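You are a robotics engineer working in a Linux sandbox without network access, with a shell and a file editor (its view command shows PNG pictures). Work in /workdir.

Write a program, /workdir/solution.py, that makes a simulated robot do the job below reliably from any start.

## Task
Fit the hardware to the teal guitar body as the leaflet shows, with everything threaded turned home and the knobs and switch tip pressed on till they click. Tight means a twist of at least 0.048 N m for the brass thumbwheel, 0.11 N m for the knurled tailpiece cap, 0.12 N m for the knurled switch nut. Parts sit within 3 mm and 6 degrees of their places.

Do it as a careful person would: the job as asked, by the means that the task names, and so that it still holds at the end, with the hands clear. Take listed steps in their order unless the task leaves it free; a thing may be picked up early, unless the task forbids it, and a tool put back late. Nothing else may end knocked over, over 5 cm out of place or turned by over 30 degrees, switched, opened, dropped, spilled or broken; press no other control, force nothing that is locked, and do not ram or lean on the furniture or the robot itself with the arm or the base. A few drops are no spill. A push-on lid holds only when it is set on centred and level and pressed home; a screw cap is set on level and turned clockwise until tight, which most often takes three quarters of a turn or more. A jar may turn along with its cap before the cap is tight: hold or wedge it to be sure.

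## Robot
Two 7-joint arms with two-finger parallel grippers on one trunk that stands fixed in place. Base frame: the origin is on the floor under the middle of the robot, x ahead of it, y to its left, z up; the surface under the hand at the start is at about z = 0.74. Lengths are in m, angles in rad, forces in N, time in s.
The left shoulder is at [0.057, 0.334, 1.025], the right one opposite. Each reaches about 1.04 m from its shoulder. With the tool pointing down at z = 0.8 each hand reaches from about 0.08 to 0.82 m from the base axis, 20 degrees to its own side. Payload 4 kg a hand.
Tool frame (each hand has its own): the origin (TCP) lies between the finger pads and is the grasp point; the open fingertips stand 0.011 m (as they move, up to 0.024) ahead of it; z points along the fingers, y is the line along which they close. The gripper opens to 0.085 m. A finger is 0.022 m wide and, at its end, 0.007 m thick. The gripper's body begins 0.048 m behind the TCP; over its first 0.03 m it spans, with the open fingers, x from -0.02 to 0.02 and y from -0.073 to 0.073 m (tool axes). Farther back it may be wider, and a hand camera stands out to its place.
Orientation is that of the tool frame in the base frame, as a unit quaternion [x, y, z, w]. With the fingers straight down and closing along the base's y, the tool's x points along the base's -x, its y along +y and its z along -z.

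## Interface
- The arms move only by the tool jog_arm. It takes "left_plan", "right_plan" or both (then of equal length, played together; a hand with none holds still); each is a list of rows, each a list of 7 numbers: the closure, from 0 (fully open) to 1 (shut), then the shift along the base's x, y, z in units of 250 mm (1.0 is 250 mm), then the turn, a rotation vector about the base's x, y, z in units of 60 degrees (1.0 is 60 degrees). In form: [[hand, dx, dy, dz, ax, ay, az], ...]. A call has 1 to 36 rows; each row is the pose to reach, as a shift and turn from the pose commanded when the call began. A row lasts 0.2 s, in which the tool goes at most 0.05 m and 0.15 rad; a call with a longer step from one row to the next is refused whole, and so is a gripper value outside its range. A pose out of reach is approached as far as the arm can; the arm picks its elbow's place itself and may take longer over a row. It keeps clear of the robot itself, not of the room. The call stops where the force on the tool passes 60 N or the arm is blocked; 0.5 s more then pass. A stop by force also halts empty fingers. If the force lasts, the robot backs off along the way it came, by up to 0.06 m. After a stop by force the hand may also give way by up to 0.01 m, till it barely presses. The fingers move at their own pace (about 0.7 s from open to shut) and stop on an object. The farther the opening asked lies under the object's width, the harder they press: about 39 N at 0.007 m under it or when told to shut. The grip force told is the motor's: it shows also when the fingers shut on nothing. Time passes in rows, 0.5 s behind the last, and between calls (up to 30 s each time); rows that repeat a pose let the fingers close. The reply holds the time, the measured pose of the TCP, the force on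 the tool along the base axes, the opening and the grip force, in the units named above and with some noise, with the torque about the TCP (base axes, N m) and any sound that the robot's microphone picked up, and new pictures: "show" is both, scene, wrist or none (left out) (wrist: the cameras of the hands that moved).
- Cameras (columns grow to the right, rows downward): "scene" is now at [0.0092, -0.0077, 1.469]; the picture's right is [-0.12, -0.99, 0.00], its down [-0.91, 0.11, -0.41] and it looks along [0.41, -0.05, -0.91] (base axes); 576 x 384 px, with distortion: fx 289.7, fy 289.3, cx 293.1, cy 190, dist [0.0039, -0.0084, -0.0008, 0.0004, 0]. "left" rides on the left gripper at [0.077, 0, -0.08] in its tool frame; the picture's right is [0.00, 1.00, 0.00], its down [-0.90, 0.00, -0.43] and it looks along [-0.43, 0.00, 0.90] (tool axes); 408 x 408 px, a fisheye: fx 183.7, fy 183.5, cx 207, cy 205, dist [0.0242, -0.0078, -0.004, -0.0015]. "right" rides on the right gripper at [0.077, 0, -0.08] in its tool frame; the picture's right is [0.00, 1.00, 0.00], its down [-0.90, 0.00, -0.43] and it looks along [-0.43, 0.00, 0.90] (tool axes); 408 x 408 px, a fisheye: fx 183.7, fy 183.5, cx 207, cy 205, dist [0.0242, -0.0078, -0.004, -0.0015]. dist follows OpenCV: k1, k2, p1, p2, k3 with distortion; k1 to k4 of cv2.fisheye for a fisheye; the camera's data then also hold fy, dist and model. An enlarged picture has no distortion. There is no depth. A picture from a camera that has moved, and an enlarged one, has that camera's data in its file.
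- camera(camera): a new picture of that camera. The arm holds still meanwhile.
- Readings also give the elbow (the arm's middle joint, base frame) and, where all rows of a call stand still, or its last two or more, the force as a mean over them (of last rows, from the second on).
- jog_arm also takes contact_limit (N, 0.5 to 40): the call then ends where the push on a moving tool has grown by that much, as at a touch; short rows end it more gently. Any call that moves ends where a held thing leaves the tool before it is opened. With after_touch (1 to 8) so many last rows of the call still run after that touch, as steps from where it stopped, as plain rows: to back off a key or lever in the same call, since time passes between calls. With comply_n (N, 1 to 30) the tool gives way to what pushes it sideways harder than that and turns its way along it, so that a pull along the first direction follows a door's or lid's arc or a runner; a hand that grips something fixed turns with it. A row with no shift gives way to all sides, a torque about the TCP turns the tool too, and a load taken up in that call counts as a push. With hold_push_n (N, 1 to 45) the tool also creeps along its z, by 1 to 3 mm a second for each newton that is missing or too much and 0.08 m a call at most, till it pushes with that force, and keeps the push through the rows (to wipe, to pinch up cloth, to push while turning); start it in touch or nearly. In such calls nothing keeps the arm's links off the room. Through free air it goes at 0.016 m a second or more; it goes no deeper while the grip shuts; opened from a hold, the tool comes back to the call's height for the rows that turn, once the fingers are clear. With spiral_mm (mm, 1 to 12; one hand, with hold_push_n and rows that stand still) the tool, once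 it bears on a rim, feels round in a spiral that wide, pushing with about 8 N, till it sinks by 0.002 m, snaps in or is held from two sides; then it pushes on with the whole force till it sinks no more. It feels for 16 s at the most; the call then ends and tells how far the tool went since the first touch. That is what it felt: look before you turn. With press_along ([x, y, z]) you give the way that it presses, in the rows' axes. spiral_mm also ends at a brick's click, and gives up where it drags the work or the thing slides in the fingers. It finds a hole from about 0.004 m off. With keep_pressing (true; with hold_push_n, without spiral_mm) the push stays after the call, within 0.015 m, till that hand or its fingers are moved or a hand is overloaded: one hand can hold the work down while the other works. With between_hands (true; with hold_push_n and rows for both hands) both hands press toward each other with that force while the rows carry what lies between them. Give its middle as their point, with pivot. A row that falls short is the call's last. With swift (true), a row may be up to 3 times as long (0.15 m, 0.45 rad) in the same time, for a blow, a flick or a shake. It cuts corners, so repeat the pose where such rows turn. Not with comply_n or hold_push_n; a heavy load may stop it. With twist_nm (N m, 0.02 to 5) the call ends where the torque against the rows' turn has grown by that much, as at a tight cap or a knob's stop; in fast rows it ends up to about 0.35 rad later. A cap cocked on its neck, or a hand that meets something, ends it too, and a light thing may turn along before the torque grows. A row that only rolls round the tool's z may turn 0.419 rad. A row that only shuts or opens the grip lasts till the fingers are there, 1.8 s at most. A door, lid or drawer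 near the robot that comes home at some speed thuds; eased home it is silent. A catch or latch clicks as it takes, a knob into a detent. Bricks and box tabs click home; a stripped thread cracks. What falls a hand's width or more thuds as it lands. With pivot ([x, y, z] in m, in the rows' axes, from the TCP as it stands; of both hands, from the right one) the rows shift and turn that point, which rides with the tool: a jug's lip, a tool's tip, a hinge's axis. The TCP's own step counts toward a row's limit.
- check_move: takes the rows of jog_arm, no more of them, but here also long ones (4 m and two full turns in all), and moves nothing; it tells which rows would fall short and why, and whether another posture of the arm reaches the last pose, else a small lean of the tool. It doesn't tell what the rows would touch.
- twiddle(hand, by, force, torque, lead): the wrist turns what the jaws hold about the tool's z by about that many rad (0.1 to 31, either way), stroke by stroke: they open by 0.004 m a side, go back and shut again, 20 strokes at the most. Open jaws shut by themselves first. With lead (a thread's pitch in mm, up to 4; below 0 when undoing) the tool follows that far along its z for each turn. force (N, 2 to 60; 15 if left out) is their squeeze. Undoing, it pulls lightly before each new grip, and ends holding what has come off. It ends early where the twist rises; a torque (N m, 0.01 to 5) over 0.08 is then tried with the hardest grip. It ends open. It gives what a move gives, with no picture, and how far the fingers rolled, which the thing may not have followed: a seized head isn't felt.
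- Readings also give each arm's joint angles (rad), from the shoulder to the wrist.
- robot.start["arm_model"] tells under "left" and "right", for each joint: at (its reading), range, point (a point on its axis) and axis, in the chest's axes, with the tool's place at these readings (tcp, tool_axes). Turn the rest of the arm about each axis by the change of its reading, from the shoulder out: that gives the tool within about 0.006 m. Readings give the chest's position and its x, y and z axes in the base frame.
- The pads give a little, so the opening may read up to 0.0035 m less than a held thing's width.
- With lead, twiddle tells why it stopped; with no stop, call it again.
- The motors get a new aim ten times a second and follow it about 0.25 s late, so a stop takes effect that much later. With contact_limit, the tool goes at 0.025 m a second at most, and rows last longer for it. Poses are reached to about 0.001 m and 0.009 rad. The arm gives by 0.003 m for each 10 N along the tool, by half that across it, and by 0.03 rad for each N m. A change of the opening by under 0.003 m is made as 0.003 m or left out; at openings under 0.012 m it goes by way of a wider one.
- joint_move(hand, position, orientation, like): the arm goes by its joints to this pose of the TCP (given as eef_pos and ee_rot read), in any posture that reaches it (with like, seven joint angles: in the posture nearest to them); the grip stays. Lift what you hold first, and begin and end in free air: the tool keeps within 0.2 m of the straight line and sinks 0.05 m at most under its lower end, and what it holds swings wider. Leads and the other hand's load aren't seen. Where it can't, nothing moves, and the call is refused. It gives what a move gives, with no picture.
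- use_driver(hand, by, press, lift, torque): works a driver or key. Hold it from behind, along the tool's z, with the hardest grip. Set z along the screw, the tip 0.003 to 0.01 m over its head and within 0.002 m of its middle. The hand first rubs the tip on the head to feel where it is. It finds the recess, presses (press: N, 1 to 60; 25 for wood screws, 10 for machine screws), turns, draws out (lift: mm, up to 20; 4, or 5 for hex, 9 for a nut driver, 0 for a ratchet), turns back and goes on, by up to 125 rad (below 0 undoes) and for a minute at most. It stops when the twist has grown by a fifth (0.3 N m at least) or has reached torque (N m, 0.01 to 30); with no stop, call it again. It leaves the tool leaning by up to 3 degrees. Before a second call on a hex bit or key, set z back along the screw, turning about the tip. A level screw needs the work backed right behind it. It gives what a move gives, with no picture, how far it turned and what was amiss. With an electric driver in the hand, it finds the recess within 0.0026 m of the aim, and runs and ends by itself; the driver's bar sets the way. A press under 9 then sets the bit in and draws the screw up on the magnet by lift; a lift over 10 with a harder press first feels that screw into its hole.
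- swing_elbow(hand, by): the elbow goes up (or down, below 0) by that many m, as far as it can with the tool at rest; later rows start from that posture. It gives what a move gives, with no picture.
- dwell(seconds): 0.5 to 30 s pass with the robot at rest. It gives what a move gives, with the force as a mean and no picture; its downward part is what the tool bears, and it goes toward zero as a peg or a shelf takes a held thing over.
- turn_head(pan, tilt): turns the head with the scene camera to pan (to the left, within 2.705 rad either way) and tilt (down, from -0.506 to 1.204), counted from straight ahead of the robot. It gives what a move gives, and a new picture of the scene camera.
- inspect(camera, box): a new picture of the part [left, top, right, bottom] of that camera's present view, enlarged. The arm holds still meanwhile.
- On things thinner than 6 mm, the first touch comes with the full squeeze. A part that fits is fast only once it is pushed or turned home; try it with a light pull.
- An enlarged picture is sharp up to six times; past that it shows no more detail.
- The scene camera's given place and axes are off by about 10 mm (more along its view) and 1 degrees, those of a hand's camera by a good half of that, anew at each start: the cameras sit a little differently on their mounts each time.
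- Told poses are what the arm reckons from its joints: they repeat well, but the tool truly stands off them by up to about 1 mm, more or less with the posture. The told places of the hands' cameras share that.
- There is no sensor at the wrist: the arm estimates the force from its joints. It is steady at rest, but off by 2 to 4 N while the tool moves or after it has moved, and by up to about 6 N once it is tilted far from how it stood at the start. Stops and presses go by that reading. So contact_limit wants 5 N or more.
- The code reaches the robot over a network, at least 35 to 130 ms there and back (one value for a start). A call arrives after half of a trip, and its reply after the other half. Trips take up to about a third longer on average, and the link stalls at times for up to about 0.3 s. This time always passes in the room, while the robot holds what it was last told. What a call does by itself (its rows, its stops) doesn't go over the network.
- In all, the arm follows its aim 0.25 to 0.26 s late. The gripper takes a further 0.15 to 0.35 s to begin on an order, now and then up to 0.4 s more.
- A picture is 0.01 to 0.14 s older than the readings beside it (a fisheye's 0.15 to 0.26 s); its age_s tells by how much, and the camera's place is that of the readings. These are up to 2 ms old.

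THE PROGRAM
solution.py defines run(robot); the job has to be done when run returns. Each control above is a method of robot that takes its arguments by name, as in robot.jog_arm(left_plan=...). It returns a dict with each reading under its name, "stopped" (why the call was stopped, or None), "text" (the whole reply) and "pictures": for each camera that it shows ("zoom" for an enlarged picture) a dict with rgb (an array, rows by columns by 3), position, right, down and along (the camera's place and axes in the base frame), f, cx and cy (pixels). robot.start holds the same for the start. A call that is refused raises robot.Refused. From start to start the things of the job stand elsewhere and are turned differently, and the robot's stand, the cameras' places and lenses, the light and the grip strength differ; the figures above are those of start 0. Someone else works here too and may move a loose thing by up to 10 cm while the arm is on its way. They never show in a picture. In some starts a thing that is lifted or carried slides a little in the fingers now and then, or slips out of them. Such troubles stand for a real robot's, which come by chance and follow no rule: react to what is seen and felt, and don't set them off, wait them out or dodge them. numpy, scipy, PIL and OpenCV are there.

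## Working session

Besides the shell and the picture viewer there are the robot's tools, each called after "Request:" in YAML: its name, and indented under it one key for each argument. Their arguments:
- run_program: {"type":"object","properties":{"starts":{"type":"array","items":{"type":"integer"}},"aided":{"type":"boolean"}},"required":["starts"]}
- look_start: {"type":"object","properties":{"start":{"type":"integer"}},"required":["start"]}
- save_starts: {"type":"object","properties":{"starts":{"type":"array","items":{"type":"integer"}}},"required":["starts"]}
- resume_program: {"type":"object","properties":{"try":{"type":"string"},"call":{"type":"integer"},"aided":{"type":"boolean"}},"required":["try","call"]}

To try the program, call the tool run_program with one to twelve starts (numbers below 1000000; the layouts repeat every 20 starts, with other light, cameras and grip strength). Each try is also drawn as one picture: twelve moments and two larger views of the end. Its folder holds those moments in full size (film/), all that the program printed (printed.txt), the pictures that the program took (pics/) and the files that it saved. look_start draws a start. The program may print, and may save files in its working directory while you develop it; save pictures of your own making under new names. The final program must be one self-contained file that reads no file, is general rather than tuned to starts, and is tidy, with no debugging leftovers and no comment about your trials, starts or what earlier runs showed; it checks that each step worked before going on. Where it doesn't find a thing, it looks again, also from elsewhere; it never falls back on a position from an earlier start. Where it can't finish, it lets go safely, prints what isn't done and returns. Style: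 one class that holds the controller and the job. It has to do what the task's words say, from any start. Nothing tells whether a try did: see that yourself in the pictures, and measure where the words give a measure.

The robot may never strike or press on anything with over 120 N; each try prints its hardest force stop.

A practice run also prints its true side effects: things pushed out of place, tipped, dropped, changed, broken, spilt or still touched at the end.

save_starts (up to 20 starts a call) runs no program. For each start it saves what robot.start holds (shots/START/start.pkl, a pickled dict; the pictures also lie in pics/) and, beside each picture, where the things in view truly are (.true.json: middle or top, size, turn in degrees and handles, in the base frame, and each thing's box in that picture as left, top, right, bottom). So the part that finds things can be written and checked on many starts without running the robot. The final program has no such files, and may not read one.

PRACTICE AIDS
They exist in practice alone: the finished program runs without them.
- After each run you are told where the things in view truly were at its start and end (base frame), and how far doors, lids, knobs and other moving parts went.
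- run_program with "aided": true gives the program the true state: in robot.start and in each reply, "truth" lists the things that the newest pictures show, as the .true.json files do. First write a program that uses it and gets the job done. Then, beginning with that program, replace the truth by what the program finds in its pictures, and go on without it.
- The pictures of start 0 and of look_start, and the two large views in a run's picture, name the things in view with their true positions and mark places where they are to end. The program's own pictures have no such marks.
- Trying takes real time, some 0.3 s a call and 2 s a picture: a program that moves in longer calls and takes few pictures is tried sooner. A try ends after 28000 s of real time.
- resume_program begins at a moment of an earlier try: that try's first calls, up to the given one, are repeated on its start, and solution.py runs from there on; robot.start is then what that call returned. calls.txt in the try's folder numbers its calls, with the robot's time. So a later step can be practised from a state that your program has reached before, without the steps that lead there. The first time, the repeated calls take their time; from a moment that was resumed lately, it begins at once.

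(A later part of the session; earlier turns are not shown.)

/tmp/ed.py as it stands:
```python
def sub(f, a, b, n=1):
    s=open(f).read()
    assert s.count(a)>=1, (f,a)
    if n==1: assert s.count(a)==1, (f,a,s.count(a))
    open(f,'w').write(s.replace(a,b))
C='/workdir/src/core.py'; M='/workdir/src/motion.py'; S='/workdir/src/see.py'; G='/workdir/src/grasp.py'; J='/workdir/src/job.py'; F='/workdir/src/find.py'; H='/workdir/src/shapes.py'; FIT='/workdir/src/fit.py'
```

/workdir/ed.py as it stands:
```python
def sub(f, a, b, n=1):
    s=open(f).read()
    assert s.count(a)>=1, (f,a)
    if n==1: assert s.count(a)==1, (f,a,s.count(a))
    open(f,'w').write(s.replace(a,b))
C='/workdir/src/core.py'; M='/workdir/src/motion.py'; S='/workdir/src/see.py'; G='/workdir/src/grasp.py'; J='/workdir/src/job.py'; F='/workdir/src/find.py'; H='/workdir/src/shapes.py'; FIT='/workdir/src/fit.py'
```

Request:
run_program:
  starts: [20,21,22,23,24,25,26,27,28,29,30,31]

```text
start 20: the program ran to its end; ended at 4264 s after 1848 calls; force stops 0; side effects: none; picture: runs/018_start20/film.png
truly, at the start (base frame, m): teal guitar body middle [0.465, -0.015, 0.774], turned -90.0 degrees; grey foam pad middle [0.405, -0.308, 0.754], turned 0.0 degrees; silver neck pickup middle [0.486, -0.323, 0.762], turned 0.0 degrees; cream pickup ring middle [0.61, -0.304, 0.752], turned 163.0 degrees; grey foam pad middle [0.386, -0.475, 0.751], turned 126.0 degrees; black bridge pickup middle [0.483, -0.492, 0.754], turned 99.0 degrees; cream pickup ring middle [0.589, -0.452, 0.752], turned -140.0 degrees; saddle bridge middle [0.505, 0.36, 0.754], turned 0.0 degrees; tailpiece bar middle [0.607, 0.379, 0.755], turned 92.0 degrees; round jack plate middle [0.599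, 0.271, 0.761], turned 66.0 degrees; cream switch washer middle [0.335, -0.29, 0.756], turned 180.0 degrees; brass thumbwheel middle [0.43, 0.405, 0.757], turned 180.0 degrees; knurled tailpiece cap middle [0.488, 0.234, 0.755], turned -131.0 degrees; brass thumbwheel middle [0.43, 0.355, 0.757], turned 180.0 degrees; knurled tailpiece cap middle [0.474, 0.301, 0.755], turned -26.0 degrees; black volume knob middle [0.556, 0.439, 0.753], turned -9.0 degrees
truly, at the end (base frame, m): teal guitar body middle [0.466, -0.014, 0.774], turned -91.0 degrees; grey foam pad middle [0.467, 0.017, 0.764], turned -91.0 degrees; silver neck pickup middle [0.465, -0.069, 0.784], turned -91.0 degrees; cream pickup ring middle [0.481, 0.016, 0.788], turned 89.0 degrees; grey foam pad middle [0.465, -0.071, 0.764], turned 89.0 degrees; black bridge pickup middle [0.4, 0.017, 0.803], turned -53.0 degrees; cream pickup ring middle [0.466, -0.069, 0.788], turned -91.0 degrees; saddle bridge middle [0.467, 0.068, 0.798], turned 90.0 degrees; tailpiece bar middle [0.468, 0.116, 0.794], turned 89.0 degrees; round jack plate middle [0.397, 0.161, 0.777], turned 52.0 degrees; cream switch washer middle [0.372, -0.073, 0.785], turned 176.0 degrees; brass thumbwheel middle [0.504, 0.067, 0.79], turned -72.0 degrees; knurled tailpiece cap middle [0.427, 0.117, 0.808], turned -115.0 degrees; brass thumbwheel middle [0.43, 0.069, 0.79], turned 134.0 degrees; knurled tailpiece cap middle [0.509, 0.115, 0.808], turned -69.0 degrees; black volume knob middle [0.556, 0.439, 0.753], turned -8.0 degrees
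Setback: the fingers missed the foam pad.
Setback: the foam pad has moved.
Setback: the foam pad isn't where it was expected.
Setback: the right arm was stopped: stopped in row 3 (right hand): the held thing left the tool; the commanded pose is now the measured one.
Setback: the right arm was stopped: stopped in row 4 (right hand): the held thing left the tool; the commanded pose is now the measured one.
Setback: the black pickup wasn't found.
Setback: the black pickup wasn't found.
Setback: the black pickup wasn't found.
Setback: the black pickup wasn't found.
Setback: the black pickup wasn't found.
Setback: the black pickup wasn't found.
Setback: the black pickup wasn't found.
Setback: the left arm was stopped: stopped in row 8 (left hand): the held thing left the tool; the commanded pose is now the measured one.
Setback: the thumbwheel didn't come tight.
Setback: the thumbwheel didn't come tight.
Setback: the thumbwheel didn't come tight.
Setback: the thumbwheel didn't come tight.
Setback: the thumbwheel didn't come tight.
Setback: the thumbwheel didn't come tight.
Setback: the thumbwheel didn't come tight.
Setback: the body has moved.
Setback: the left arm fell 16 mm short.
Setback: the black knob can't go on as it is held.
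Setback: the body has moved.
Setback: the body has moved.
Setback: the body has moved.
Setback: the body has moved.
Setback: the body has moved.
Setback: the left arm fell 18 mm short.
Not done: black pickup, thumbwheel, black knob.

start 21: the program ran to its end; ended at 1500 s after 841 calls; force stops 0; side effects: none; picture: runs/018_start21/film.png
truly, at the start (base frame, m): teal guitar body middle [0.465, 0.142, 0.774], turned -89.0 degrees; grey foam pad middle [0.405, -0.158, 0.754], turned 0.0 degrees; silver neck pickup middle [0.49, -0.158, 0.762], turned 0.0 degrees; cream pickup ring middle [0.578, -0.155, 0.752], turned 0.0 degrees; grey foam pad middle [0.343, -0.309, 0.754], turned 110.0 degrees; black bridge pickup middle [0.49, -0.262, 0.762], turned 0.0 degrees; cream pickup ring middle [0.577, -0.279, 0.752], turned 35.0 degrees; saddle bridge middle [0.505, 0.51, 0.754], turned 0.0 degrees; tailpiece bar middle [0.607, 0.487, 0.755], turned 177.0 degrees; round jack plate middle [0.683, 0.432, 0.753], turned 134.0 degrees; cream switch washer middle [0.335, -0.14, 0.756], turned 180.0 degrees; brass thumbwheel middle [0.43, 0.555, 0.757], turned 180.0 degrees; knurled tailpiece cap middle [0.405, 0.447, 0.755], turned -144.0 degrees; brass thumbwheel middle [0.43, 0.505, 0.757], turned 180.0 degrees; knurled tailpiece cap middle [0.48, 0.438, 0.755], turned 177.0 degrees; black volume knob middle [0.396, 0.577, 0.756], turned -2.0 degrees
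truly, at the end (base frame, m): teal guitar body middle [0.466, 0.147, 0.774], turned -89.0 degrees; grey foam pad middle [0.467, 0.177, 0.764], turned -89.0 degrees; silver neck pickup middle [0.467, 0.092, 0.784], turned -90.0 degrees; cream pickup ring middle [0.468, 0.092, 0.788], turned -90.0 degrees; grey foam pad middle [0.468, 0.091, 0.764], turned 91.0 degrees; black bridge pickup middle [0.466, 0.177, 0.784], turned -89.0 degrees; cream pickup ring middle [0.467, 0.177, 0.788], turned 90.0 degrees; saddle bridge middle [0.465, 0.229, 0.798], turned -89.0 degrees; tailpiece bar middle [0.464, 0.278, 0.794], turned 91.0 degrees; round jack plate middle [0.394, 0.32, 0.777], turned 133.0 degrees; cream switch washer middle [0.376, 0.086, 0.785], turned -149.0 degrees; brass thumbwheel middle [0.503, 0.23, 0.79], turned 139.0 degrees; knurled tailpiece cap middle [0.424, 0.277, 0.808], turned 168.0 degrees; brass thumbwheel middle [0.429, 0.229, 0.79], turned 151.0 degrees; knurled tailpiece cap middle [0.506, 0.278, 0.808], turned 134.0 degrees; black volume knob middle [0.362, 0.185, 0.795], turned -62.0 degrees
Setback: the right arm was stopped: stopped in row 3 (right hand): the held thing left the tool; the commanded pose is now the measured one.
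Setback: the fingers missed the foam pad.
Setback: the fingers missed the foam pad.
Setback: the right arm was stopped: stopped in row 3 (right hand): the held thing left the tool; the commanded pose is now the measured one.
All parts are fitted.

start 22: the program ran to its end; ended at 1398 s after 799 calls; force stops 0; side effects: none; picture: runs/018_start22/film.png
truly, at the start (base frame, m): teal guitar body middle [0.515, -0.015, 0.774], turned -90.0 degrees; grey foam pad middle [0.457, -0.309, 0.754], turned 2.0 degrees; silver neck pickup middle [0.541, -0.271, 0.762], turned 87.0 degrees; cream pickup ring middle [0.659, -0.312, 0.752], turned 170.0 degrees; grey foam pad middle [0.427, -0.406, 0.754], turned 166.0 degrees; black bridge pickup middle [0.58, -0.502, 0.754], turned 13.0 degrees; cream pickup ring middle [0.682, -0.459, 0.75], turned -87.0 degrees; saddle bridge middle [0.551, 0.359, 0.754], turned -3.0 degrees; tailpiece bar middle [0.637, 0.409, 0.755], turned -30.0 degrees; round jack plate middle [0.617, 0.254, 0.761], turned 65.0 degrees; cream switch washer middle [0.386, -0.294, 0.756], turned -178.0 degrees; brass thumbwheel middle [0.479, 0.408, 0.757], turned 177.0 degrees; knurled tailpiece cap middle [0.499, 0.306, 0.755], turned 132.0 degrees; brass thumbwheel middle [0.476, 0.358, 0.757], turned 177.0 degrees; knurled tailpiece cap middle [0.494, 0.225, 0.748], turned 176.0 degrees; black volume knob middle [0.428, 0.428, 0.756], turned -43.0 degrees
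truly, at the end (base frame, m): teal guitar body middle [0.518, -0.029, 0.774], turned -90.0 degrees; silver neck pickup middle [0.519, -0.084, 0.784], turned 90.0 degrees; cream pickup ring middle [0.518, 0.002, 0.788], turned 90.0 degrees; black bridge pickup middle [0.518, 0.001, 0.784], turned 90.0 degrees; cream pickup ring middle [0.518, -0.085, 0.788], turned -90.0 degrees; saddle bridge middle [0.518, 0.053, 0.798], turned 91.0 degrees; tailpiece bar middle [0.518, 0.101, 0.794], turned -90.0 degrees; round jack plate middle [0.446, 0.144, 0.777], turned 51.0 degrees; cream switch washer middle [0.425, -0.089, 0.785], turned 135.0 degrees; brass thumbwheel middle [0.555, 0.053, 0.79], turned 133.0 degrees; knurled tailpiece cap middle [0.559, 0.101, 0.808], turned 86.0 degrees; brass thumbwheel middle [0.481, 0.053, 0.79], turned 146.0 degrees; knurled tailpiece cap middle [0.477, 0.101, 0.808], turned -168.0 degrees; black volume knob middle [0.428, -0.037, 0.795], turned -102.0 degrees; black volume knob middle [0.414, 0.01, 0.795], turned 158.0 degrees; orange tone knob middle [0.404, 0.105, 0.795], turned 149.0 degrees
Setback: there was no room for the fingers at the tailpiece cap.
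All parts are fitted.

start 23: the program ran to its end; ended at 1368 s after 761 calls; force stops 0; side effects: none; picture: runs/018_start23/film.png
truly, at the start (base frame, m): teal guitar body middle [0.504, 0.088, 0.774], turned -90.0 degrees; grey foam pad middle [0.455, -0.208, 0.754], turned 0.0 degrees; silver neck pickup middle [0.515, -0.191, 0.762], turned 166.0 degrees; cream pickup ring middle [0.608, -0.227, 0.752], turned -5.0 degrees; grey foam pad middle [0.422, -0.352, 0.754], turned -70.0 degrees; black bridge pickup middle [0.54, -0.411, 0.754], turned 178.0 degrees; cream pickup ring middle [0.649, -0.367, 0.749], turned 105.0 degrees; saddle bridge middle [0.564, 0.487, 0.754], turned -170.0 degrees; tailpiece bar middle [0.653, 0.422, 0.755], turned 154.0 degrees; round jack plate middle [0.59, 0.365, 0.761], turned -180.0 degrees; cream switch washer middle [0.385, -0.19, 0.756], turned 180.0 degrees; brass thumbwheel middle [0.48, 0.505, 0.757], turned -180.0 degrees; knurled tailpiece cap middle [0.455, 0.392, 0.755], turned -14.0 degrees; brass thumbwheel middle [0.48, 0.455, 0.757], turned 180.0 degrees; knurled tailpiece cap middle [0.54, 0.375, 0.755], turned 166.0 degrees; black volume knob middle [0.409, 0.538, 0.753], turned 38.0 degrees
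truly, at the end (base frame, m): teal guitar body middle [0.504, 0.092, 0.774], turned -90.0 degrees; grey foam pad middle [0.505, 0.037, 0.764], turned 91.0 degrees; silver neck pickup middle [0.505, 0.037, 0.784], turned 90.0 degrees; cream pickup ring middle [0.504, 0.122, 0.788], turned -90.0 degrees; grey foam pad middle [0.504, 0.123, 0.764], turned -90.0 degrees; black bridge pickup middle [0.504, 0.122, 0.784], turned 90.0 degrees; cream pickup ring middle [0.505, 0.037, 0.788], turned 91.0 degrees; saddle bridge middle [0.504, 0.174, 0.798], turned -90.0 degrees; tailpiece bar middle [0.503, 0.223, 0.794], turned 90.0 degrees; round jack plate middle [0.432, 0.266, 0.777], turned 164.0 degrees; cream switch washer middle [0.411, 0.032, 0.785], turned 97.0 degrees; brass thumbwheel middle [0.467, 0.174, 0.79], turned 136.0 degrees; knurled tailpiece cap middle [0.463, 0.222, 0.808], turned -44.0 degrees; brass thumbwheel middle [0.541, 0.174, 0.79], turned 151.0 degrees; knurled tailpiece cap middle [0.545, 0.222, 0.808], turned 137.0 degrees; black volume knob middle [0.414, 0.084, 0.795], turned -104.0 degrees
All parts are fitted.

start 24: the program ran to its end; ended at 1405 s after 778 calls; force stops 0; side effects: none; picture: runs/018_start24/film.png
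truly, at the start (base frame, m): teal guitar body middle [0.455, 0.076, 0.774], turned -89.0 degrees; grey foam pad middle [0.405, -0.208, 0.754], turned 0.0 degrees; silver neck pickup middle [0.49, -0.208, 0.762], turned 0.0 degrees; cream pickup ring middle [0.578, -0.205, 0.752], turned 0.0 degrees; grey foam pad middle [0.322, -0.373, 0.752], turned -22.0 degrees; black bridge pickup middle [0.498, -0.347, 0.762], turned -111.0 degrees; cream pickup ring middle [0.624, -0.316, 0.752], turned 17.0 degrees; saddle bridge middle [0.494, 0.475, 0.754], turned -30.0 degrees; tailpiece bar middle [0.597, 0.487, 0.755], turned -166.0 degrees; round jack plate middle [0.634, 0.353, 0.753], turned 74.0 degrees; cream switch washer middle [0.335, -0.19, 0.756], turned 180.0 degrees; brass thumbwheel middle [0.43, 0.505, 0.757], turned 180.0 degrees; brass thumbwheel middle [0.43, 0.455, 0.757], turned 180.0 degrees; knurled tailpiece cap middle [0.39, 0.373, 0.755], turned -36.0 degrees; black volume knob middle [0.35, 0.508, 0.756], turned 180.0 degrees; black volume knob middle [0.35, 0.404, 0.756], turned 180.0 degrees
truly, at the end (base frame, m): teal guitar body middle [0.454, 0.077, 0.774], turned -89.0 degrees; grey foam pad middle [0.454, 0.106, 0.764], turned -90.0 degrees; silver neck pickup middle [0.455, 0.021, 0.784], turned -89.0 degrees; cream pickup ring middle [0.455, 0.106, 0.788], turned -89.0 degrees; grey foam pad middle [0.456, 0.021, 0.764], turned -89.0 degrees; black bridge pickup middle [0.455, 0.106, 0.784], turned -89.0 degrees; cream pickup ring middle [0.455, 0.021, 0.788], turned -89.0 degrees; saddle bridge middle [0.453, 0.158, 0.798], turned -89.0 degrees; tailpiece bar middle [0.451, 0.207, 0.794], turned -89.0 degrees; round jack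 plate middle [0.379, 0.249, 0.777], turned 14.0 degrees; cream switch washer middle [0.362, 0.015, 0.785], turned -143.0 degrees; brass thumbwheel middle [0.49, 0.159, 0.79], turned 136.0 degrees; knurled tailpiece cap middle [0.411, 0.206, 0.808], turned -56.0 degrees; brass thumbwheel middle [0.416, 0.158, 0.79], turned 140.0 degrees; knurled tailpiece cap middle [0.493, 0.207, 0.808], turned -63.0 degrees; black volume knob middle [0.364, 0.067, 0.795], turned 106.0 degrees
All parts are fitted.

start 25: the program ran to its end; ended at 1819 s after 1179 calls; force stops 2, the hardest at 60 N; side effects: none; picture: runs/018_start25/film.png
truly, at the start (base frame, m): teal guitar body middle [0.569, -0.014, 0.774], turned -88.0 degrees; grey foam pad middle [0.503, -0.281, 0.754], turned -110.0 degrees; silver neck pickup middle [0.59, -0.308, 0.762], turned 0.0 degrees; cream pickup ring middle [0.678, -0.305, 0.752], turned 0.0 degrees; grey foam pad middle [0.448, -0.469, 0.752], turned 125.0 degrees; black bridge pickup middle [0.595, -0.493, 0.758], turned -167.0 degrees; cream pickup ring middle [0.678, -0.415, 0.752], turned 0.0 degrees; saddle bridge middle [0.617, 0.434, 0.754], turned -40.0 degrees; tailpiece bar middle [0.711, 0.341, 0.755], turned 5.0 degrees; round jack plate middle [0.712, 0.248, 0.761], turned -77.0 degrees; cream switch washer middle [0.435, -0.29, 0.756], turned 180.0 degrees; brass thumbwheel middle [0.53, 0.405, 0.757], turned 180.0 degrees; knurled tailpiece cap middle [0.577, 0.308, 0.755], turned -8.0 degrees; brass thumbwheel middle [0.53, 0.355, 0.757], turned 180.0 degrees; knurled tailpiece cap middle [0.568, 0.263, 0.755], turned -144.0 degrees; black volume knob middle [0.623, 0.362, 0.756], turned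 -2.0 degrees
truly, at the end (base frame, m): teal guitar body middle [0.569, -0.014, 0.774], turned -88.0 degrees; grey foam pad middle [0.568, 0.016, 0.764], turned -87.0 degrees; silver neck pickup middle [0.572, -0.069, 0.772], turned -88.0 degrees; cream pickup ring middle [0.568, 0.017, 0.788], turned -88.0 degrees; grey foam pad middle [0.451, -0.372, 0.754], turned -59.0 degrees; black bridge pickup middle [0.568, 0.016, 0.784], turned 92.0 degrees; cream pickup ring middle [0.571, -0.07, 0.788], turned -88.0 degrees; saddle bridge middle [0.566, 0.068, 0.798], turned -88.0 degrees; tailpiece bar middle [0.564, 0.116, 0.794], turned 92.0 degrees; round jack plate middle [0.491, 0.157, 0.777], turned -76.0 degrees; cream switch washer middle [0.478, -0.077, 0.785], turned -164.0 degrees; brass thumbwheel middle [0.603, 0.069, 0.79], turned 152.0 degrees; knurled tailpiece cap middle [0.523, 0.114, 0.808], turned -48.0 degrees; brass thumbwheel middle [0.529, 0.066, 0.79], turned 152.0 degrees; knurled tailpiece cap middle [0.605, 0.117, 0.808], turned -175.0 degrees; black volume knob middle [0.479, -0.025, 0.795], turned -46.0 degrees
Setback: the right arm was stopped: stopped in row 3 (right hand): the held thing left the tool; the commanded pose is now the measured one.
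Setback: the right arm was stopped: stopped in row 7 (right hand): the held thing left the tool; the commanded pose is now the measured one.
Setback: the foam pad isn't where it was expected.
Setback: there was no room for the fingers at the foam pad.
Setback: there was no room for the fingers at the foam pad.
Setback: there was no room for the fingers at the foam pad.
Setback: there was no room for the fingers at the foam pad.
Setback: there was no room for the fingers at the foam pad.
Setback: there was no room for the fingers at the foam pad.
Setback: the silver pickup doesn't sit right.
Setback: the silver pickup isn't where it was expected.
Setback: the silver pickup isn't where it was expected.
Setback: the silver pickup isn't where it was expected.
Setback: the silver pickup isn't where it was expected.
Setback: there was no room for the fingers at the silver pickup.
Setback: the fingers missed the silver pickup.
Setback: the silver pickup isn't where it was expected.
Setback: the left arm was stopped: stopped in row 1 (left hand): the held thing left the tool; the commanded pose is now the measured one.
Setback: the fingers met something above the switch nut.
Setback: the right arm was stopped: stopped in row 8 (right hand): the force on the tool passed its limit at 60 N (the readings are from after the stop); the commanded pose is now the measured one.
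Setback: the fingers met something above the switch nut.
Setback: the fingers met something above the switch nut.
Setback: the right arm was stopped: stopped in row 5 (right hand): the force on the tool passed its limit at 60 N (the readings are from after the stop); the commanded pose is now the measured one.
Setback: the fingers met something above the switch nut.
Setback: the fingers missed the switch nut.
Setback: the switch nut has moved.
Setback: the fingers met something above the switch tip.
Setback: the fingers met something above the switch tip.
Setback: the fingers met something above the switch tip.
Setback: the fingers met something above the switch tip.
Setback: the fingers met something above the switch tip.
Setback: the fingers met something above the switch tip.
Setback: the fingers met something above the switch tip.
Setback: the fingers met something above the switch tip.
Not done: foam pad, silver pickup, switch nut, switch tip.

start 26: the program ran to its end; ended at 1435 s after 797 calls; force stops 0; side effects: none; picture: runs/018_start26/film.png
truly, at the start (base frame, m): teal guitar body middle [0.428, 0.041, 0.774], turned -91.0 degrees; grey foam pad middle [0.416, -0.262, 0.754], turned -87.0 degrees; silver neck pickup middle [0.484, -0.259, 0.762], turned 2.0 degrees; cream pickup ring middle [0.626, -0.259, 0.751], turned 74.0 degrees; grey foam pad middle [0.379, -0.412, 0.754], turned 128.0 degrees; black bridge pickup middle [0.486, -0.351, 0.762], turned 120.0 degrees; cream pickup ring middle [0.598, -0.358, 0.752], turned -135.0 degrees; saddle bridge middle [0.505, 0.41, 0.754], turned 0.0 degrees; tailpiece bar middle [0.595, 0.375, 0.755], turned 7.0 degrees; round jack plate middle [0.678, 0.332, 0.753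], turned -38.0 degrees; cream switch washer middle [0.328, -0.247, 0.756], turned -178.0 degrees; brass thumbwheel middle [0.43, 0.455, 0.757], turned 180.0 degrees; knurled tailpiece cap middle [0.456, 0.358, 0.755], turned -23.0 degrees; brass thumbwheel middle [0.43, 0.405, 0.757], turned -180.0 degrees; knurled tailpiece cap middle [0.495, 0.305, 0.755], turned 76.0 degrees; black volume knob middle [0.554, 0.46, 0.756], turned 153.0 degrees
truly, at the end (base frame, m): teal guitar body middle [0.427, 0.042, 0.774], turned -91.0 degrees; grey foam pad middle [0.428, 0.072, 0.764], turned -91.0 degrees; silver neck pickup middle [0.427, -0.013, 0.784], turned -91.0 degrees; cream pickup ring middle [0.427, -0.013, 0.788], turned 89.0 degrees; grey foam pad middle [0.428, -0.013, 0.764], turned 89.0 degrees; black bridge pickup middle [0.428, 0.073, 0.784], turned 89.0 degrees; cream pickup ring middle [0.428, 0.073, 0.788], turned -91.0 degrees; saddle bridge middle [0.428, 0.125, 0.798], turned 90.0 degrees; tailpiece bar middle [0.429, 0.173, 0.794], turned 90.0 degrees; round jack plate middle [0.358, 0.217, 0.777], turned -68.0 degrees; cream switch washer middle [0.335, -0.016, 0.785], turned -147.0 degrees; brass thumbwheel middle [0.465, 0.124, 0.79], turned 137.0 degrees; knurled tailpiece cap middle [0.47, 0.172, 0.808], turned -68.0 degrees; brass thumbwheel middle [0.391, 0.125, 0.79], turned 141.0 degrees; knurled tailpiece cap middle [0.388, 0.173, 0.808], turned 33.0 degrees; black volume knob middle [0.324, 0.083, 0.795], turned 92.0 degrees
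Setback: the fingers missed the foam pad.
Setback: the right arm was stopped: stopped in row 3 (right hand): the held thing left the tool; the commanded pose is now the measured one.
All parts are fitted.

start 27: the program ran to its end; ended at 1616 s after 964 calls; force stops 0; side effects: none; picture: runs/018_start27/film.png
truly, at the start (base frame, m): teal guitar body middle [0.565, -0.015, 0.774], turned -90.0 degrees; grey foam pad middle [0.505, -0.308, 0.754], turned 0.0 degrees; silver neck pickup middle [0.59, -0.308, 0.762], turned 0.0 degrees; cream pickup ring middle [0.721, -0.29, 0.752], turned -55.0 degrees; grey foam pad middle [0.505, -0.462, 0.754], turned -159.0 degrees; black bridge pickup middle [0.602, -0.51, 0.754], turned -17.0 degrees; cream pickup ring middle [0.678, -0.415, 0.752], turned 0.0 degrees; saddle bridge middle [0.63, 0.426, 0.754], turned 11.0 degrees; tailpiece bar middle [0.753, 0.361, 0.749], turned 156.0 degrees; round jack plate middle [0.75, 0.237, 0.752], turned 144.0 degrees; cream switch washer middle [0.435, -0.29, 0.756], turned 180.0 degrees; brass thumbwheel middle [0.53, 0.405, 0.757], turned 180.0 degrees; knurled tailpiece cap middle [0.487, 0.289, 0.755], turned -126.0 degrees; brass thumbwheel middle [0.53, 0.355, 0.757], turned 180.0 degrees; knurled tailpiece cap middle [0.602, 0.213, 0.748], turned -175.0 degrees; black volume knob middle [0.439, 0.357, 0.756], turned -25.0 degrees
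truly, at the end (base frame, m): teal guitar body middle [0.562, -0.025, 0.774], turned -91.0 degrees; silver neck pickup middle [0.562, -0.08, 0.784], turned -91.0 degrees; cream pickup ring middle [0.562, -0.081, 0.788], turned -91.0 degrees; black bridge pickup middle [0.563, 0.006, 0.784], turned -91.0 degrees; cream pickup ring middle [0.563, 0.006, 0.788], turned -91.0 degrees; saddle bridge middle [0.563, 0.056, 0.798], turned 90.0 degrees; tailpiece bar middle [0.564, 0.105, 0.794], turned 89.0 degrees; round jack plate middle [0.493, 0.149, 0.777], turned 34.0 degrees; cream switch washer middle [0.469, -0.084, 0.785], turned -167.0 degrees; knurled tailpiece cap middle [0.605, 0.104, 0.808], turned -172.0 degrees; brass thumbwheel middle [0.526, 0.057, 0.79], turned 149.0 degrees; knurled tailpiece cap middle [0.523, 0.105, 0.808], turned 100.0 degrees; black volume knob middle [0.458, 0.015, 0.795], turned -69.0 degrees; black volume knob middle [0.472, -0.032, 0.795], turned 135.0 degrees; orange tone knob middle [0.45, 0.11, 0.795], turned -91.0 degrees; orange tone knob middle [0.445, 0.062, 0.795], turned -123.0 degrees
Setback: the fingers missed the foam pad.
Setback: the foam pad has moved.
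Setback: the foam pad isn't where it was expected.
Setback: the right arm was stopped: stopped in row 7 (right hand): the held thing left the tool; the commanded pose is now the measured one.
Setback: the left arm was stopped: stopped in row 3 (left hand): the held thing left the tool; the commanded pose is now the measured one.
Setback: there was no room for the fingers at the tailpiece cap.
Setback: the left arm was stopped: stopped in row 3 (left hand): the held thing left the tool; the commanded pose is now the measured one.
All parts are fitted.

start 28: the program ran to its end; ended at 1501 s after 830 calls; force stops 0; side effects: none; picture: runs/018_start28/film.png
truly, at the start (base frame, m): teal guitar body middle [0.575, -0.013, 0.774], turned -91.0 degrees; grey foam pad middle [0.506, -0.292, 0.754], turned -103.0 degrees; silver neck pickup middle [0.59, -0.308, 0.762], turned 0.0 degrees; cream pickup ring middle [0.688, -0.301, 0.752], turned -143.0 degrees; grey foam pad middle [0.474, -0.437, 0.754], turned -173.0 degrees; black bridge pickup middle [0.547, -0.51, 0.754], turned -19.0 degrees; cream pickup ring middle [0.7, -0.436, 0.752], turned -45.0 degrees; saddle bridge middle [0.605, 0.36, 0.754], turned 0.0 degrees; tailpiece bar middle [0.739, 0.419, 0.75], turned 174.0 degrees; round jack plate middle [0.624, 0.278, 0.761], turned 6.0 degrees; cream switch washer middle [0.435, -0.29, 0.756], turned -180.0 degrees; brass thumbwheel middle [0.53, 0.405, 0.757], turned -180.0 degrees; knurled tailpiece cap middle [0.506, 0.289, 0.755], turned 44.0 degrees; brass thumbwheel middle [0.53, 0.355, 0.757], turned -180.0 degrees; knurled tailpiece cap middle [0.579, 0.282, 0.755], turned -154.0 degrees; black volume knob middle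 [0.485, 0.439, 0.753], turned -19.0 degrees
truly, at the end (base frame, m): teal guitar body middle [0.575, -0.014, 0.774], turned -91.0 degrees; grey foam pad middle [0.577, 0.016, 0.764], turned -91.0 degrees; silver neck pickup middle [0.574, -0.07, 0.784], turned -91.0 degrees; cream pickup ring middle [0.574, -0.069, 0.788], turned -91.0 degrees; grey foam pad middle [0.574, -0.069, 0.764], turned -91.0 degrees; black bridge pickup middle [0.576, 0.017, 0.784], turned -92.0 degrees; cream pickup ring middle [0.576, 0.017, 0.788], turned -92.0 degrees; saddle bridge middle [0.576, 0.068, 0.798], turned 89.0 degrees; tailpiece bar middle [0.579, 0.116, 0.794], turned -91.0 degrees; round jack plate middle [0.508, 0.162, 0.777], turned 2.0 degrees; cream switch washer middle [0.481, -0.072, 0.785], turned 177.0 degrees; brass thumbwheel middle [0.614, 0.067, 0.79], turned 134.0 degrees; knurled tailpiece cap middle [0.537, 0.117, 0.808], turned 11.0 degrees; brass thumbwheel middle [0.54, 0.069, 0.79], turned 152.0 degrees; knurled tailpiece cap middle [0.619, 0.115, 0.808], turned -173.0 degrees; black volume knob middle [0.485, -0.019, 0.795], turned 9.0 degrees
Setback: the jack plate didn't go on.
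All parts are fitted.

start 29: the program ran to its end; ended at 1623 s after 971 calls; force stops 0; side effects: none; picture: runs/018_start29/film.png
truly, at the start (base frame, m): teal guitar body middle [0.509, 0.129, 0.774], turned -89.0 degrees; grey foam pad middle [0.456, -0.147, 0.754], turned -67.0 degrees; silver neck pickup middle [0.54, -0.158, 0.762], turned 0.0 degrees; cream pickup ring middle [0.628, -0.155, 0.752], turned 0.0 degrees; grey foam pad middle [0.461, -0.323, 0.751], turned -65.0 degrees; black bridge pickup middle [0.55, -0.295, 0.762], turned 148.0 degrees; cream pickup ring middle [0.653, -0.294, 0.752], turned 36.0 degrees; saddle bridge middle [0.555, 0.51, 0.754], turned 0.0 degrees; tailpiece bar middle [0.663, 0.533, 0.755], turned 146.0 degrees; round jack plate middle [0.739, 0.437, 0.753], turned -177.0 degrees; cream switch washer middle [0.385, -0.14, 0.756], turned 180.0 degrees; brass thumbwheel middle [0.48, 0.555, 0.757], turned 180.0 degrees; knurled tailpiece cap middle [0.536, 0.444, 0.755], turned -105.0 degrees; brass thumbwheel middle [0.48, 0.505, 0.757], turned 180.0 degrees; knurled tailpiece cap middle [0.38, 0.369, 0.748], turned 172.0 degrees; black volume knob middle [0.588, 0.53, 0.756], turned 177.0 degrees
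truly, at the end (base frame, m): teal guitar body middle [0.509, 0.131, 0.774], turned -89.0 degrees; grey foam pad middle [0.509, 0.162, 0.764], turned -89.0 degrees; silver neck pickup middle [0.51, 0.076, 0.784], turned -89.0 degrees; cream pickup ring middle [0.511, 0.077, 0.788], turned -89.0 degrees; grey foam pad middle [0.512, 0.075, 0.764], turned -89.0 degrees; black bridge pickup middle [0.508, 0.162, 0.784], turned 91.0 degrees; cream pickup ring middle [0.508, 0.163, 0.788], turned 91.0 degrees; saddle bridge middle [0.507, 0.213, 0.798], turned -88.0 degrees; tailpiece bar middle [0.505, 0.261, 0.794], turned 91.0 degrees; round jack plate middle [0.434, 0.303, 0.777], turned 155.0 degrees; cream switch washer middle [0.418, 0.07, 0.785], turned -50.0 degrees; brass thumbwheel middle [0.544, 0.214, 0.79], turned 137.0 degrees; knurled tailpiece cap middle [0.547, 0.262, 0.808], turned -149.0 degrees; brass thumbwheel middle [0.47, 0.213, 0.79], turned 152.0 degrees; black volume knob middle [0.404, 0.168, 0.795], turned 150.0 degrees; black volume knob middle [0.419, 0.121, 0.795], turned 103.0 degrees
Setback: the left arm was stopped: stopped in row 4 (left hand): the held thing left the tool; the commanded pose is now the measured one.
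Setback: the tailpiece cap has moved.
Setback: the tailpiece cap isn't where it was expected.
Setback: the left arm was stopped: stopped in row 3 (left hand): the held thing left the tool; the commanded pose is now the measured one.
Setback: the tailpiece cap isn't where it was expected.
Setback: the left arm was stopped: stopped in row 9 (left hand): the held thing left the tool; the commanded pose is now the measured one.
All parts are fitted.

start 30: the program ran to its end; ended at 1357 s after 770 calls; force stops 0; side effects: none; picture: runs/018_start30/film.png
truly, at the start (base frame, m): teal guitar body middle [0.459, 0.083, 0.774], turned -87.0 degrees; grey foam pad middle [0.405, -0.208, 0.754], turned 0.0 degrees; silver neck pickup middle [0.49, -0.208, 0.762], turned 0.0 degrees; cream pickup ring middle [0.578, -0.205, 0.752], turned 0.0 degrees; grey foam pad middle [0.326, -0.311, 0.754], turned -76.0 degrees; black bridge pickup middle [0.488, -0.37, 0.761], turned 27.0 degrees; cream pickup ring middle [0.588, -0.362, 0.751], turned 81.0 degrees; saddle bridge middle [0.531, 0.453, 0.754], turned 3.0 degrees; tailpiece bar middle [0.621, 0.399, 0.755], turned -49.0 degrees; round jack plate middle [0.54, 0.365, 0.761], turned 180.0 degrees; cream switch washer middle [0.335, -0.19, 0.756], turned 180.0 degrees; brass thumbwheel middle [0.43, 0.505, 0.757], turned 180.0 degrees; knurled tailpiece cap middle [0.477, 0.417, 0.755], turned -17.0 degrees; brass thumbwheel middle [0.43, 0.455, 0.757], turned 180.0 degrees; knurled tailpiece cap middle [0.479, 0.337, 0.755], turned -90.0 degrees; black volume knob middle [0.331, 0.456, 0.756], turned -110.0 degrees
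truly, at the end (base frame, m): teal guitar body middle [0.459, 0.086, 0.774], turned -87.0 degrees; grey foam pad middle [0.458, 0.115, 0.764], turned -87.0 degrees; silver neck pickup middle [0.463, 0.031, 0.784], turned -87.0 degrees; cream pickup ring middle [0.457, 0.117, 0.788], turned -87.0 degrees; grey foam pad middle [0.463, 0.03, 0.764], turned -88.0 degrees; black bridge pickup middle [0.457, 0.116, 0.784], turned 93.0 degrees; cream pickup ring middle [0.463, 0.031, 0.788], turned 93.0 degrees; saddle bridge middle [0.455, 0.169, 0.798], turned 93.0 degrees; tailpiece bar middle [0.451, 0.217, 0.794], turned -87.0 degrees; round jack plate middle [0.378, 0.256, 0.777], turned 168.0 degrees; cream switch washer middle [0.37, 0.022, 0.785], turned 161.0 degrees; brass thumbwheel middle [0.492, 0.17, 0.79], turned 138.0 degrees; knurled tailpiece cap middle [0.493, 0.218, 0.808], turned -57.0 degrees; brass thumbwheel middle [0.418, 0.166, 0.79], turned 138.0 degrees; knurled tailpiece cap middle [0.411, 0.214, 0.808], turned -90.0 degrees; black volume knob middle [0.369, 0.074, 0.795], turned 179.0 degrees
All parts are fitted.

start 31: the program ran to its end; ended at 1980 s after 1209 calls; force stops 0; side effects: none; picture: runs/018_start31/film.png
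truly, at the start (base frame, m): teal guitar body middle [0.597, 0.083, 0.774], turned -93.0 degrees; grey foam pad middle [0.555, -0.208, 0.754], turned 0.0 degrees; silver neck pickup middle [0.619, -0.208, 0.762], turned -28.0 degrees; cream pickup ring middle [0.728, -0.205, 0.752], turned 0.0 degrees; grey foam pad middle [0.555, -0.312, 0.754], turned 0.0 degrees; black bridge pickup middle [0.613, -0.371, 0.76], turned 165.0 degrees; cream pickup ring middle [0.771, -0.32, 0.752], turned 75.0 degrees; saddle bridge middle [0.65, 0.447, 0.754], turned -90.0 degrees; tailpiece bar middle [0.741, 0.539, 0.754], turned 149.0 degrees; round jack plate middle [0.727, 0.348, 0.761], turned 128.0 degrees; cream switch washer middle [0.485, -0.19, 0.756], turned 180.0 degrees; brass thumbwheel middle [0.58, 0.505, 0.757], turned 180.0 degrees; knurled tailpiece cap middle [0.623, 0.352, 0.755], turned -155.0 degrees; brass thumbwheel middle [0.58, 0.455, 0.757], turned 180.0 degrees; knurled tailpiece cap middle [0.533, 0.423, 0.755], turned -87.0 degrees; black volume knob middle [0.624, 0.52, 0.756], turned -41.0 degrees
truly, at the end (base frame, m): teal guitar body middle [0.597, 0.084, 0.774], turned -93.0 degrees; grey foam pad middle [0.524, -0.316, 0.754], turned -72.0 degrees; silver neck pickup middle [0.594, 0.029, 0.772], turned -94.0 degrees; cream pickup ring middle [0.599, 0.115, 0.788], turned -93.0 degrees; grey foam pad middle [0.599, 0.115, 0.764], turned -92.0 degrees; black bridge pickup middle [0.599, 0.115, 0.784], turned 87.0 degrees; cream pickup ring middle [0.594, 0.029, 0.788], turned 87.0 degrees; saddle bridge middle [0.601, 0.166, 0.798], turned -93.0 degrees; tailpiece bar middle [0.605, 0.214, 0.794], turned 87.0 degrees; round jack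 plate middle [0.535, 0.262, 0.777], turned 112.0 degrees; cream switch washer middle [0.502, 0.03, 0.785], turned -153.0 degrees; brass thumbwheel middle [0.638, 0.164, 0.79], turned 147.0 degrees; knurled tailpiece cap middle [0.645, 0.212, 0.808], turned 174.0 degrees; brass thumbwheel middle [0.565, 0.168, 0.79], turned 147.0 degrees; knurled tailpiece cap middle [0.563, 0.216, 0.808], turned -133.0 degrees; black volume knob middle [0.495, 0.129, 0.795], turned -86.0 degrees
Setback: the right arm was stopped: stopped in row 3 (right hand): the held thing left the tool; the commanded pose is now the measured one.
Setback: the fingers missed the foam pad.
Setback: the fingers missed the foam pad.
Setback: the right arm was stopped: stopped in row 3 (right hand): the held thing left the tool; the commanded pose is now the measured one.
Setback: the fingers missed the foam pad.
Setback: the right arm was stopped: stopped in row 3 (right hand): the held thing left the tool; the commanded pose is now the measured one.
Setback: the fingers missed the foam pad.
Setback: the fingers missed the foam pad.
Setback: the silver pickup doesn't sit right.
Setback: the silver pickup isn't where it was expected.
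Setback: the silver pickup isn't where it was expected.
Setback: the silver pickup isn't where it was expected.
Setback: the silver pickup isn't where it was expected.
Setback: the silver pickup isn't where it was expected.
Setback: the silver pickup isn't where it was expected.
Setback: there was no room for the fingers at the silver pickup.
Setback: the switch tip doesn't sit right.
Setback: the fingers missed the switch tip.
Setback: the switch tip doesn't sit right.
Setback: the fingers missed the switch tip.
Not done: foam pad, silver pickup, switch tip.
```

```bash
cd /workdir; cut -c1-210 runs/018_start31/log.txt | grep -v -- "->" | sed -n '/===== foam pad 0/,/===== black/p' | head -70
```

```text
[89s 238r #94] ===== foam pad 0
[113s 256r #100] examined foam pad [ 554.52 -313.02  751.21] [ 0.44 -0.22 -0.79] tilt 0.00 fit 0.95 colour 0.00
[117s 260r #103] hover [-0.08 -0.28  0.5 ] fit 0.95 yaw, tip 1.57 [-0.  0.  0.] cost 0.37 (43.6, 33.6) True depth 6.80
[120s 262r #105] gripped 29.20 4.50 short 0.07 [-0.21 -0.41 -0.28  0.01 -0.08 -0.22]
[128s 274r #112] target [-0.09  0.46 -0.9 ] -0.03 fit 0.81
[131s 279r #115] in hand [-0.38 -0.03  0.32] [-0.04 -0.14  0.09] 0.91 | slid [-0.49 -0.01  0.47] [-0.23 -0.25  0.1 ] 0.91 w 29.20
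[131s 279r #115] target [-0.26 -0.1   0.21] -0.04 fit 0.76
[133s 281r #116] over entry [-0.01  0.21 -7.96  0.08  0.28 -0.01] yaw -0.05
[135s 283r #117] lowered 0 foot -4.40 wanted -5.06 [0.17 0.49] [-1.0, -1.8, 2.7] 29.20
[140s 288r #122] checked [1.42 0.65 0.09] 0.52 fit 0.98 colour 0.00
[140s 288r #122] ===== foam pad 1
[147s 295r #128] examined foam pad [ 554.55 -209.09  751.6 ] [ 0.39 -0.23 -0.27] tilt 0.00 fit 0.97 colour 0.00
[150s 298r #131] hover [-0.16 -0.11  0.24] fit 0.94 yaw, tip 1.57 [-0.  0. -0.] cost 1.80 (43.6, 33.6) True depth 6.80
[154s 301r #133]     jog_arm ['stopped in row 1 (right hand): the held thing left the tool; the commanded pose is now the measured one']
[154s 301r #133] gripped 31.20 9.80 short 0.32 [-0.57  0.46 -0.03 -0.22  0.13  0.13]
[155s 303r #134]     jog_arm ['stopped in row 3 (right hand): the held thing left the tool; the commanded pose is now the measured one']
[155s 303r #134] SETBACK the right arm was stopped: stopped in row 3 (right hand): the held thing left the tool; the commanded pose is now the measured one 
[169s 317r #146] found foam pad [ 554.84 -208.87  751.7 ] tilt 0.00 fit 0.89
[178s 325r #152] examined foam pad [ 555.45 -209.01  751.6 ] [ 0.61 -0.15 -0.1 ] tilt 0.00 fit 0.97 colour 0.00
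[182s 328r #155] hover [-0.12 -0.07  0.23] fit 0.92 yaw, tip 1.57 [-0.  0. -0.] cost 2.18 (43.6, 33.6) True depth 6.80
[185s 330r #157]     jog_arm ['stopped in row 1 (right hand): the held thing left the tool; the commanded pose is now the measured one']
[185s 330r #157] gripped 32.40 1.40 short 0.11 [ 0.14 -0.08 -0.11 -0.15 -0.13 -0.21]
[185s 330r #157] SETBACK the fingers missed the foam pad 
[188s 334r #159] setting down foam pad lean 0.13 tilt 0.00 fall 0.00 yaw, tip 0.26 [ 0.  0. -0.] [ 535.89 -318.95  775.54] cost 4.69
[194s 339r #161] touched down 2.08 [0.126, 0.744, 0.159, 1.745, -0.171, 0.665, 0.391] 29.60
[203s 349r #169] examined foam pad [ 528.72 -320.82  751.53] [-0.37  0.22 -0.3 ] tilt 0.00 fit 0.89 colour 0.00
[208s 353r #172] hover [-0.56  0.14 -0.07] fit 0.95 yaw, tip 0.26 [ 0. -0.  0.] cost 0.02 (43.6, 33.6) True depth 6.80
[211s 355r #174]     jog_arm ['stopped in row 1 (right hand): the held thing left the tool; the commanded pose is now the measured one']
[211s 355r #174] gripped 32.40 1.30 short -0.03 [-0.51  0.49  0.23  0.02 -0.01  0.05]
[211s 355r #174] SETBACK the fingers missed the foam pad 
[214s 358r #176] setting down foam pad lean 0.01 tilt 0.00 fall 0.00 yaw, tip 0.26 [ 0.  0. -0.] [ 528.5  -320.93  775.19] cost 4.69
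[217s 361r #178] touched down 1.53 [0.119, 0.737, 0.154, 1.77, -0.168, 0.651, 0.391] 29.60
[225s 369r #186] examined foam pad [ 529.89 -320.55  752.12] [ 0.81 -0.01  0.29] tilt 0.00 fit 0.91 colour 0.00
[229s 372r #189] hover [-0.2   0.22 -0.31] fit 0.93 yaw, tip 0.26 [-0. -0.  0.] cost 0.02 (43.6, 33.6) True depth 6.80
[233s 375r #191]     jog_arm ['stopped in row 1 (right hand): the held thing left the tool; the commanded pose is now the measured one']
[233s 375r #191] gripped 30.40 6.70 short 0.09 [-0.06  0.44 -0.47 -0.08  0.48 -0.22]
[234s 376r #192]     jog_arm ['stopped in row 3 (right hand): the held thing left the tool; the commanded pose is now the measured one']
[234s 376r #192] SETBACK the right arm was stopped: stopped in row 3 (right hand): the held thing left the tool; the commanded pose is now the measured one 
[247s 387r #204] found foam pad [ 532.37 -319.81  751.95] tilt 0.00 fit 0.89
[253s 395r #210] examined foam pad [ 532.37 -319.91  751.86] [ 0.01 -0.11 -0.09] tilt 0.00 fit 0.94 colour 0.00
[257s 399r #213] hover [-0.35  0.16 -0.27] fit 0.95 yaw, tip 0.31 [-0.  0. -0.] cost 0.01 (43.6, 33.6) True depth 6.80
[260s 401r #215]     jog_arm ['stopped in row 1 (right hand): the held thing left the tool; the commanded pose is now the measured one']
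[260s 401r #215] gripped 32.00 6.20 short -0.82 [ 0.28 -0.36 -0.08 -0.19 -0.16  0.06]
[260s 401r #215] SETBACK the fingers missed the foam pad 
[273s 414r #227] found foam pad [ 532.64 -319.26  751.38] tilt 0.00 fit 0.88
[279s 420r #233] examined foam pad [ 532.26 -319.48  751.89] [-0.38 -0.23  0.51] tilt 0.00 fit 0.93 colour 0.00
[282s 423r #236] hover [-0.06 -0.01 -0.31] fit 0.94 yaw, tip 0.31 [-0.  0. -0.] cost 0.01 (43.6, 33.6) True depth 6.80
[286s 425r #238]     jog_arm ['stopped in row 1 (right hand): the held thing left the tool; the commanded pose is now the measured one']
[286s 425r #238] gripped 30.00 6.20 short 0.64 [ 0.27  0.09 -0.84 -0.21  0.06  0.02]
[287s 426r #239]     jog_arm ['stopped in row 3 (right hand): the held thing left the tool; the commanded pose is now the measured one']
[287s 426r #239] SETBACK the right arm was stopped: stopped in row 3 (right hand): the held thing left the tool; the commanded pose is now the measured one 
[300s 437r #251] found foam pad [ 532.15 -319.74  751.62] tilt 0.00 fit 0.88
[306s 443r #257] examined foam pad [ 532.15 -319.63  751.55] [ 0.    0.11 -0.07] tilt 0.00 fit 0.95 colour 0.00
[310s 446r #260] hover [-0.41 -0.27  0.12] fit 0.95 yaw, tip 0.30 [-0.  0.  0.] cost 0.01 (43.6, 33.6) True depth 6.80
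[313s 449r #262] gripped 25.20 18.20 short -0.18 [ 0.57 -0.18 -1.02  0.1   0.26 -0.11]
[313s 449r #262] SETBACK the fingers missed the foam pad 
[325s 462r #274] found foam pad [ 533.14 -319.09  751.9 ] tilt 0.00 fit 0.89
[332s 469r #280] examined foam pad [ 533.01 -319.35  751.52] [-0.13 -0.26 -0.38] tilt 0.00 fit 0.95 colour 0.00
[335s 472r #283] hover [-0.37  0.11 -0.06] fit 0.96 yaw, tip 0.30 [-0.  0. -0.] cost 0.01 (43.6, 33.6) True depth 6.80
[339s 475r #285]     jog_arm ['stopped in row 1 (right hand): the held thing left the tool; the commanded pose is now the measured one']
[339s 475r #285] gripped 32.00 1.40 short -0.29 [ 0.34  0.03  0.61 -0.21 -0.01 -0.13]
[339s 475r #285] SETBACK the fingers missed the foam pad 
[342s 477r #287]     jog_arm ['stopped in row 3 (right hand): the held thing left the tool; the commanded pose is now the measured one']
[343s 478r #288] setting down foam pad lean 0.01 tilt 0.00 fall 0.00 yaw, tip 0.26 [-0.  0. -0.] [ 529.32 -320.71  774.81] cost 4.69
[347s 481r #291] touched down 8.52 [0.091, 0.721, 0.105, 1.768, -0.106, 0.658, 0.335] 27.60
[349s 483r #293] ===== black pickup 2
```

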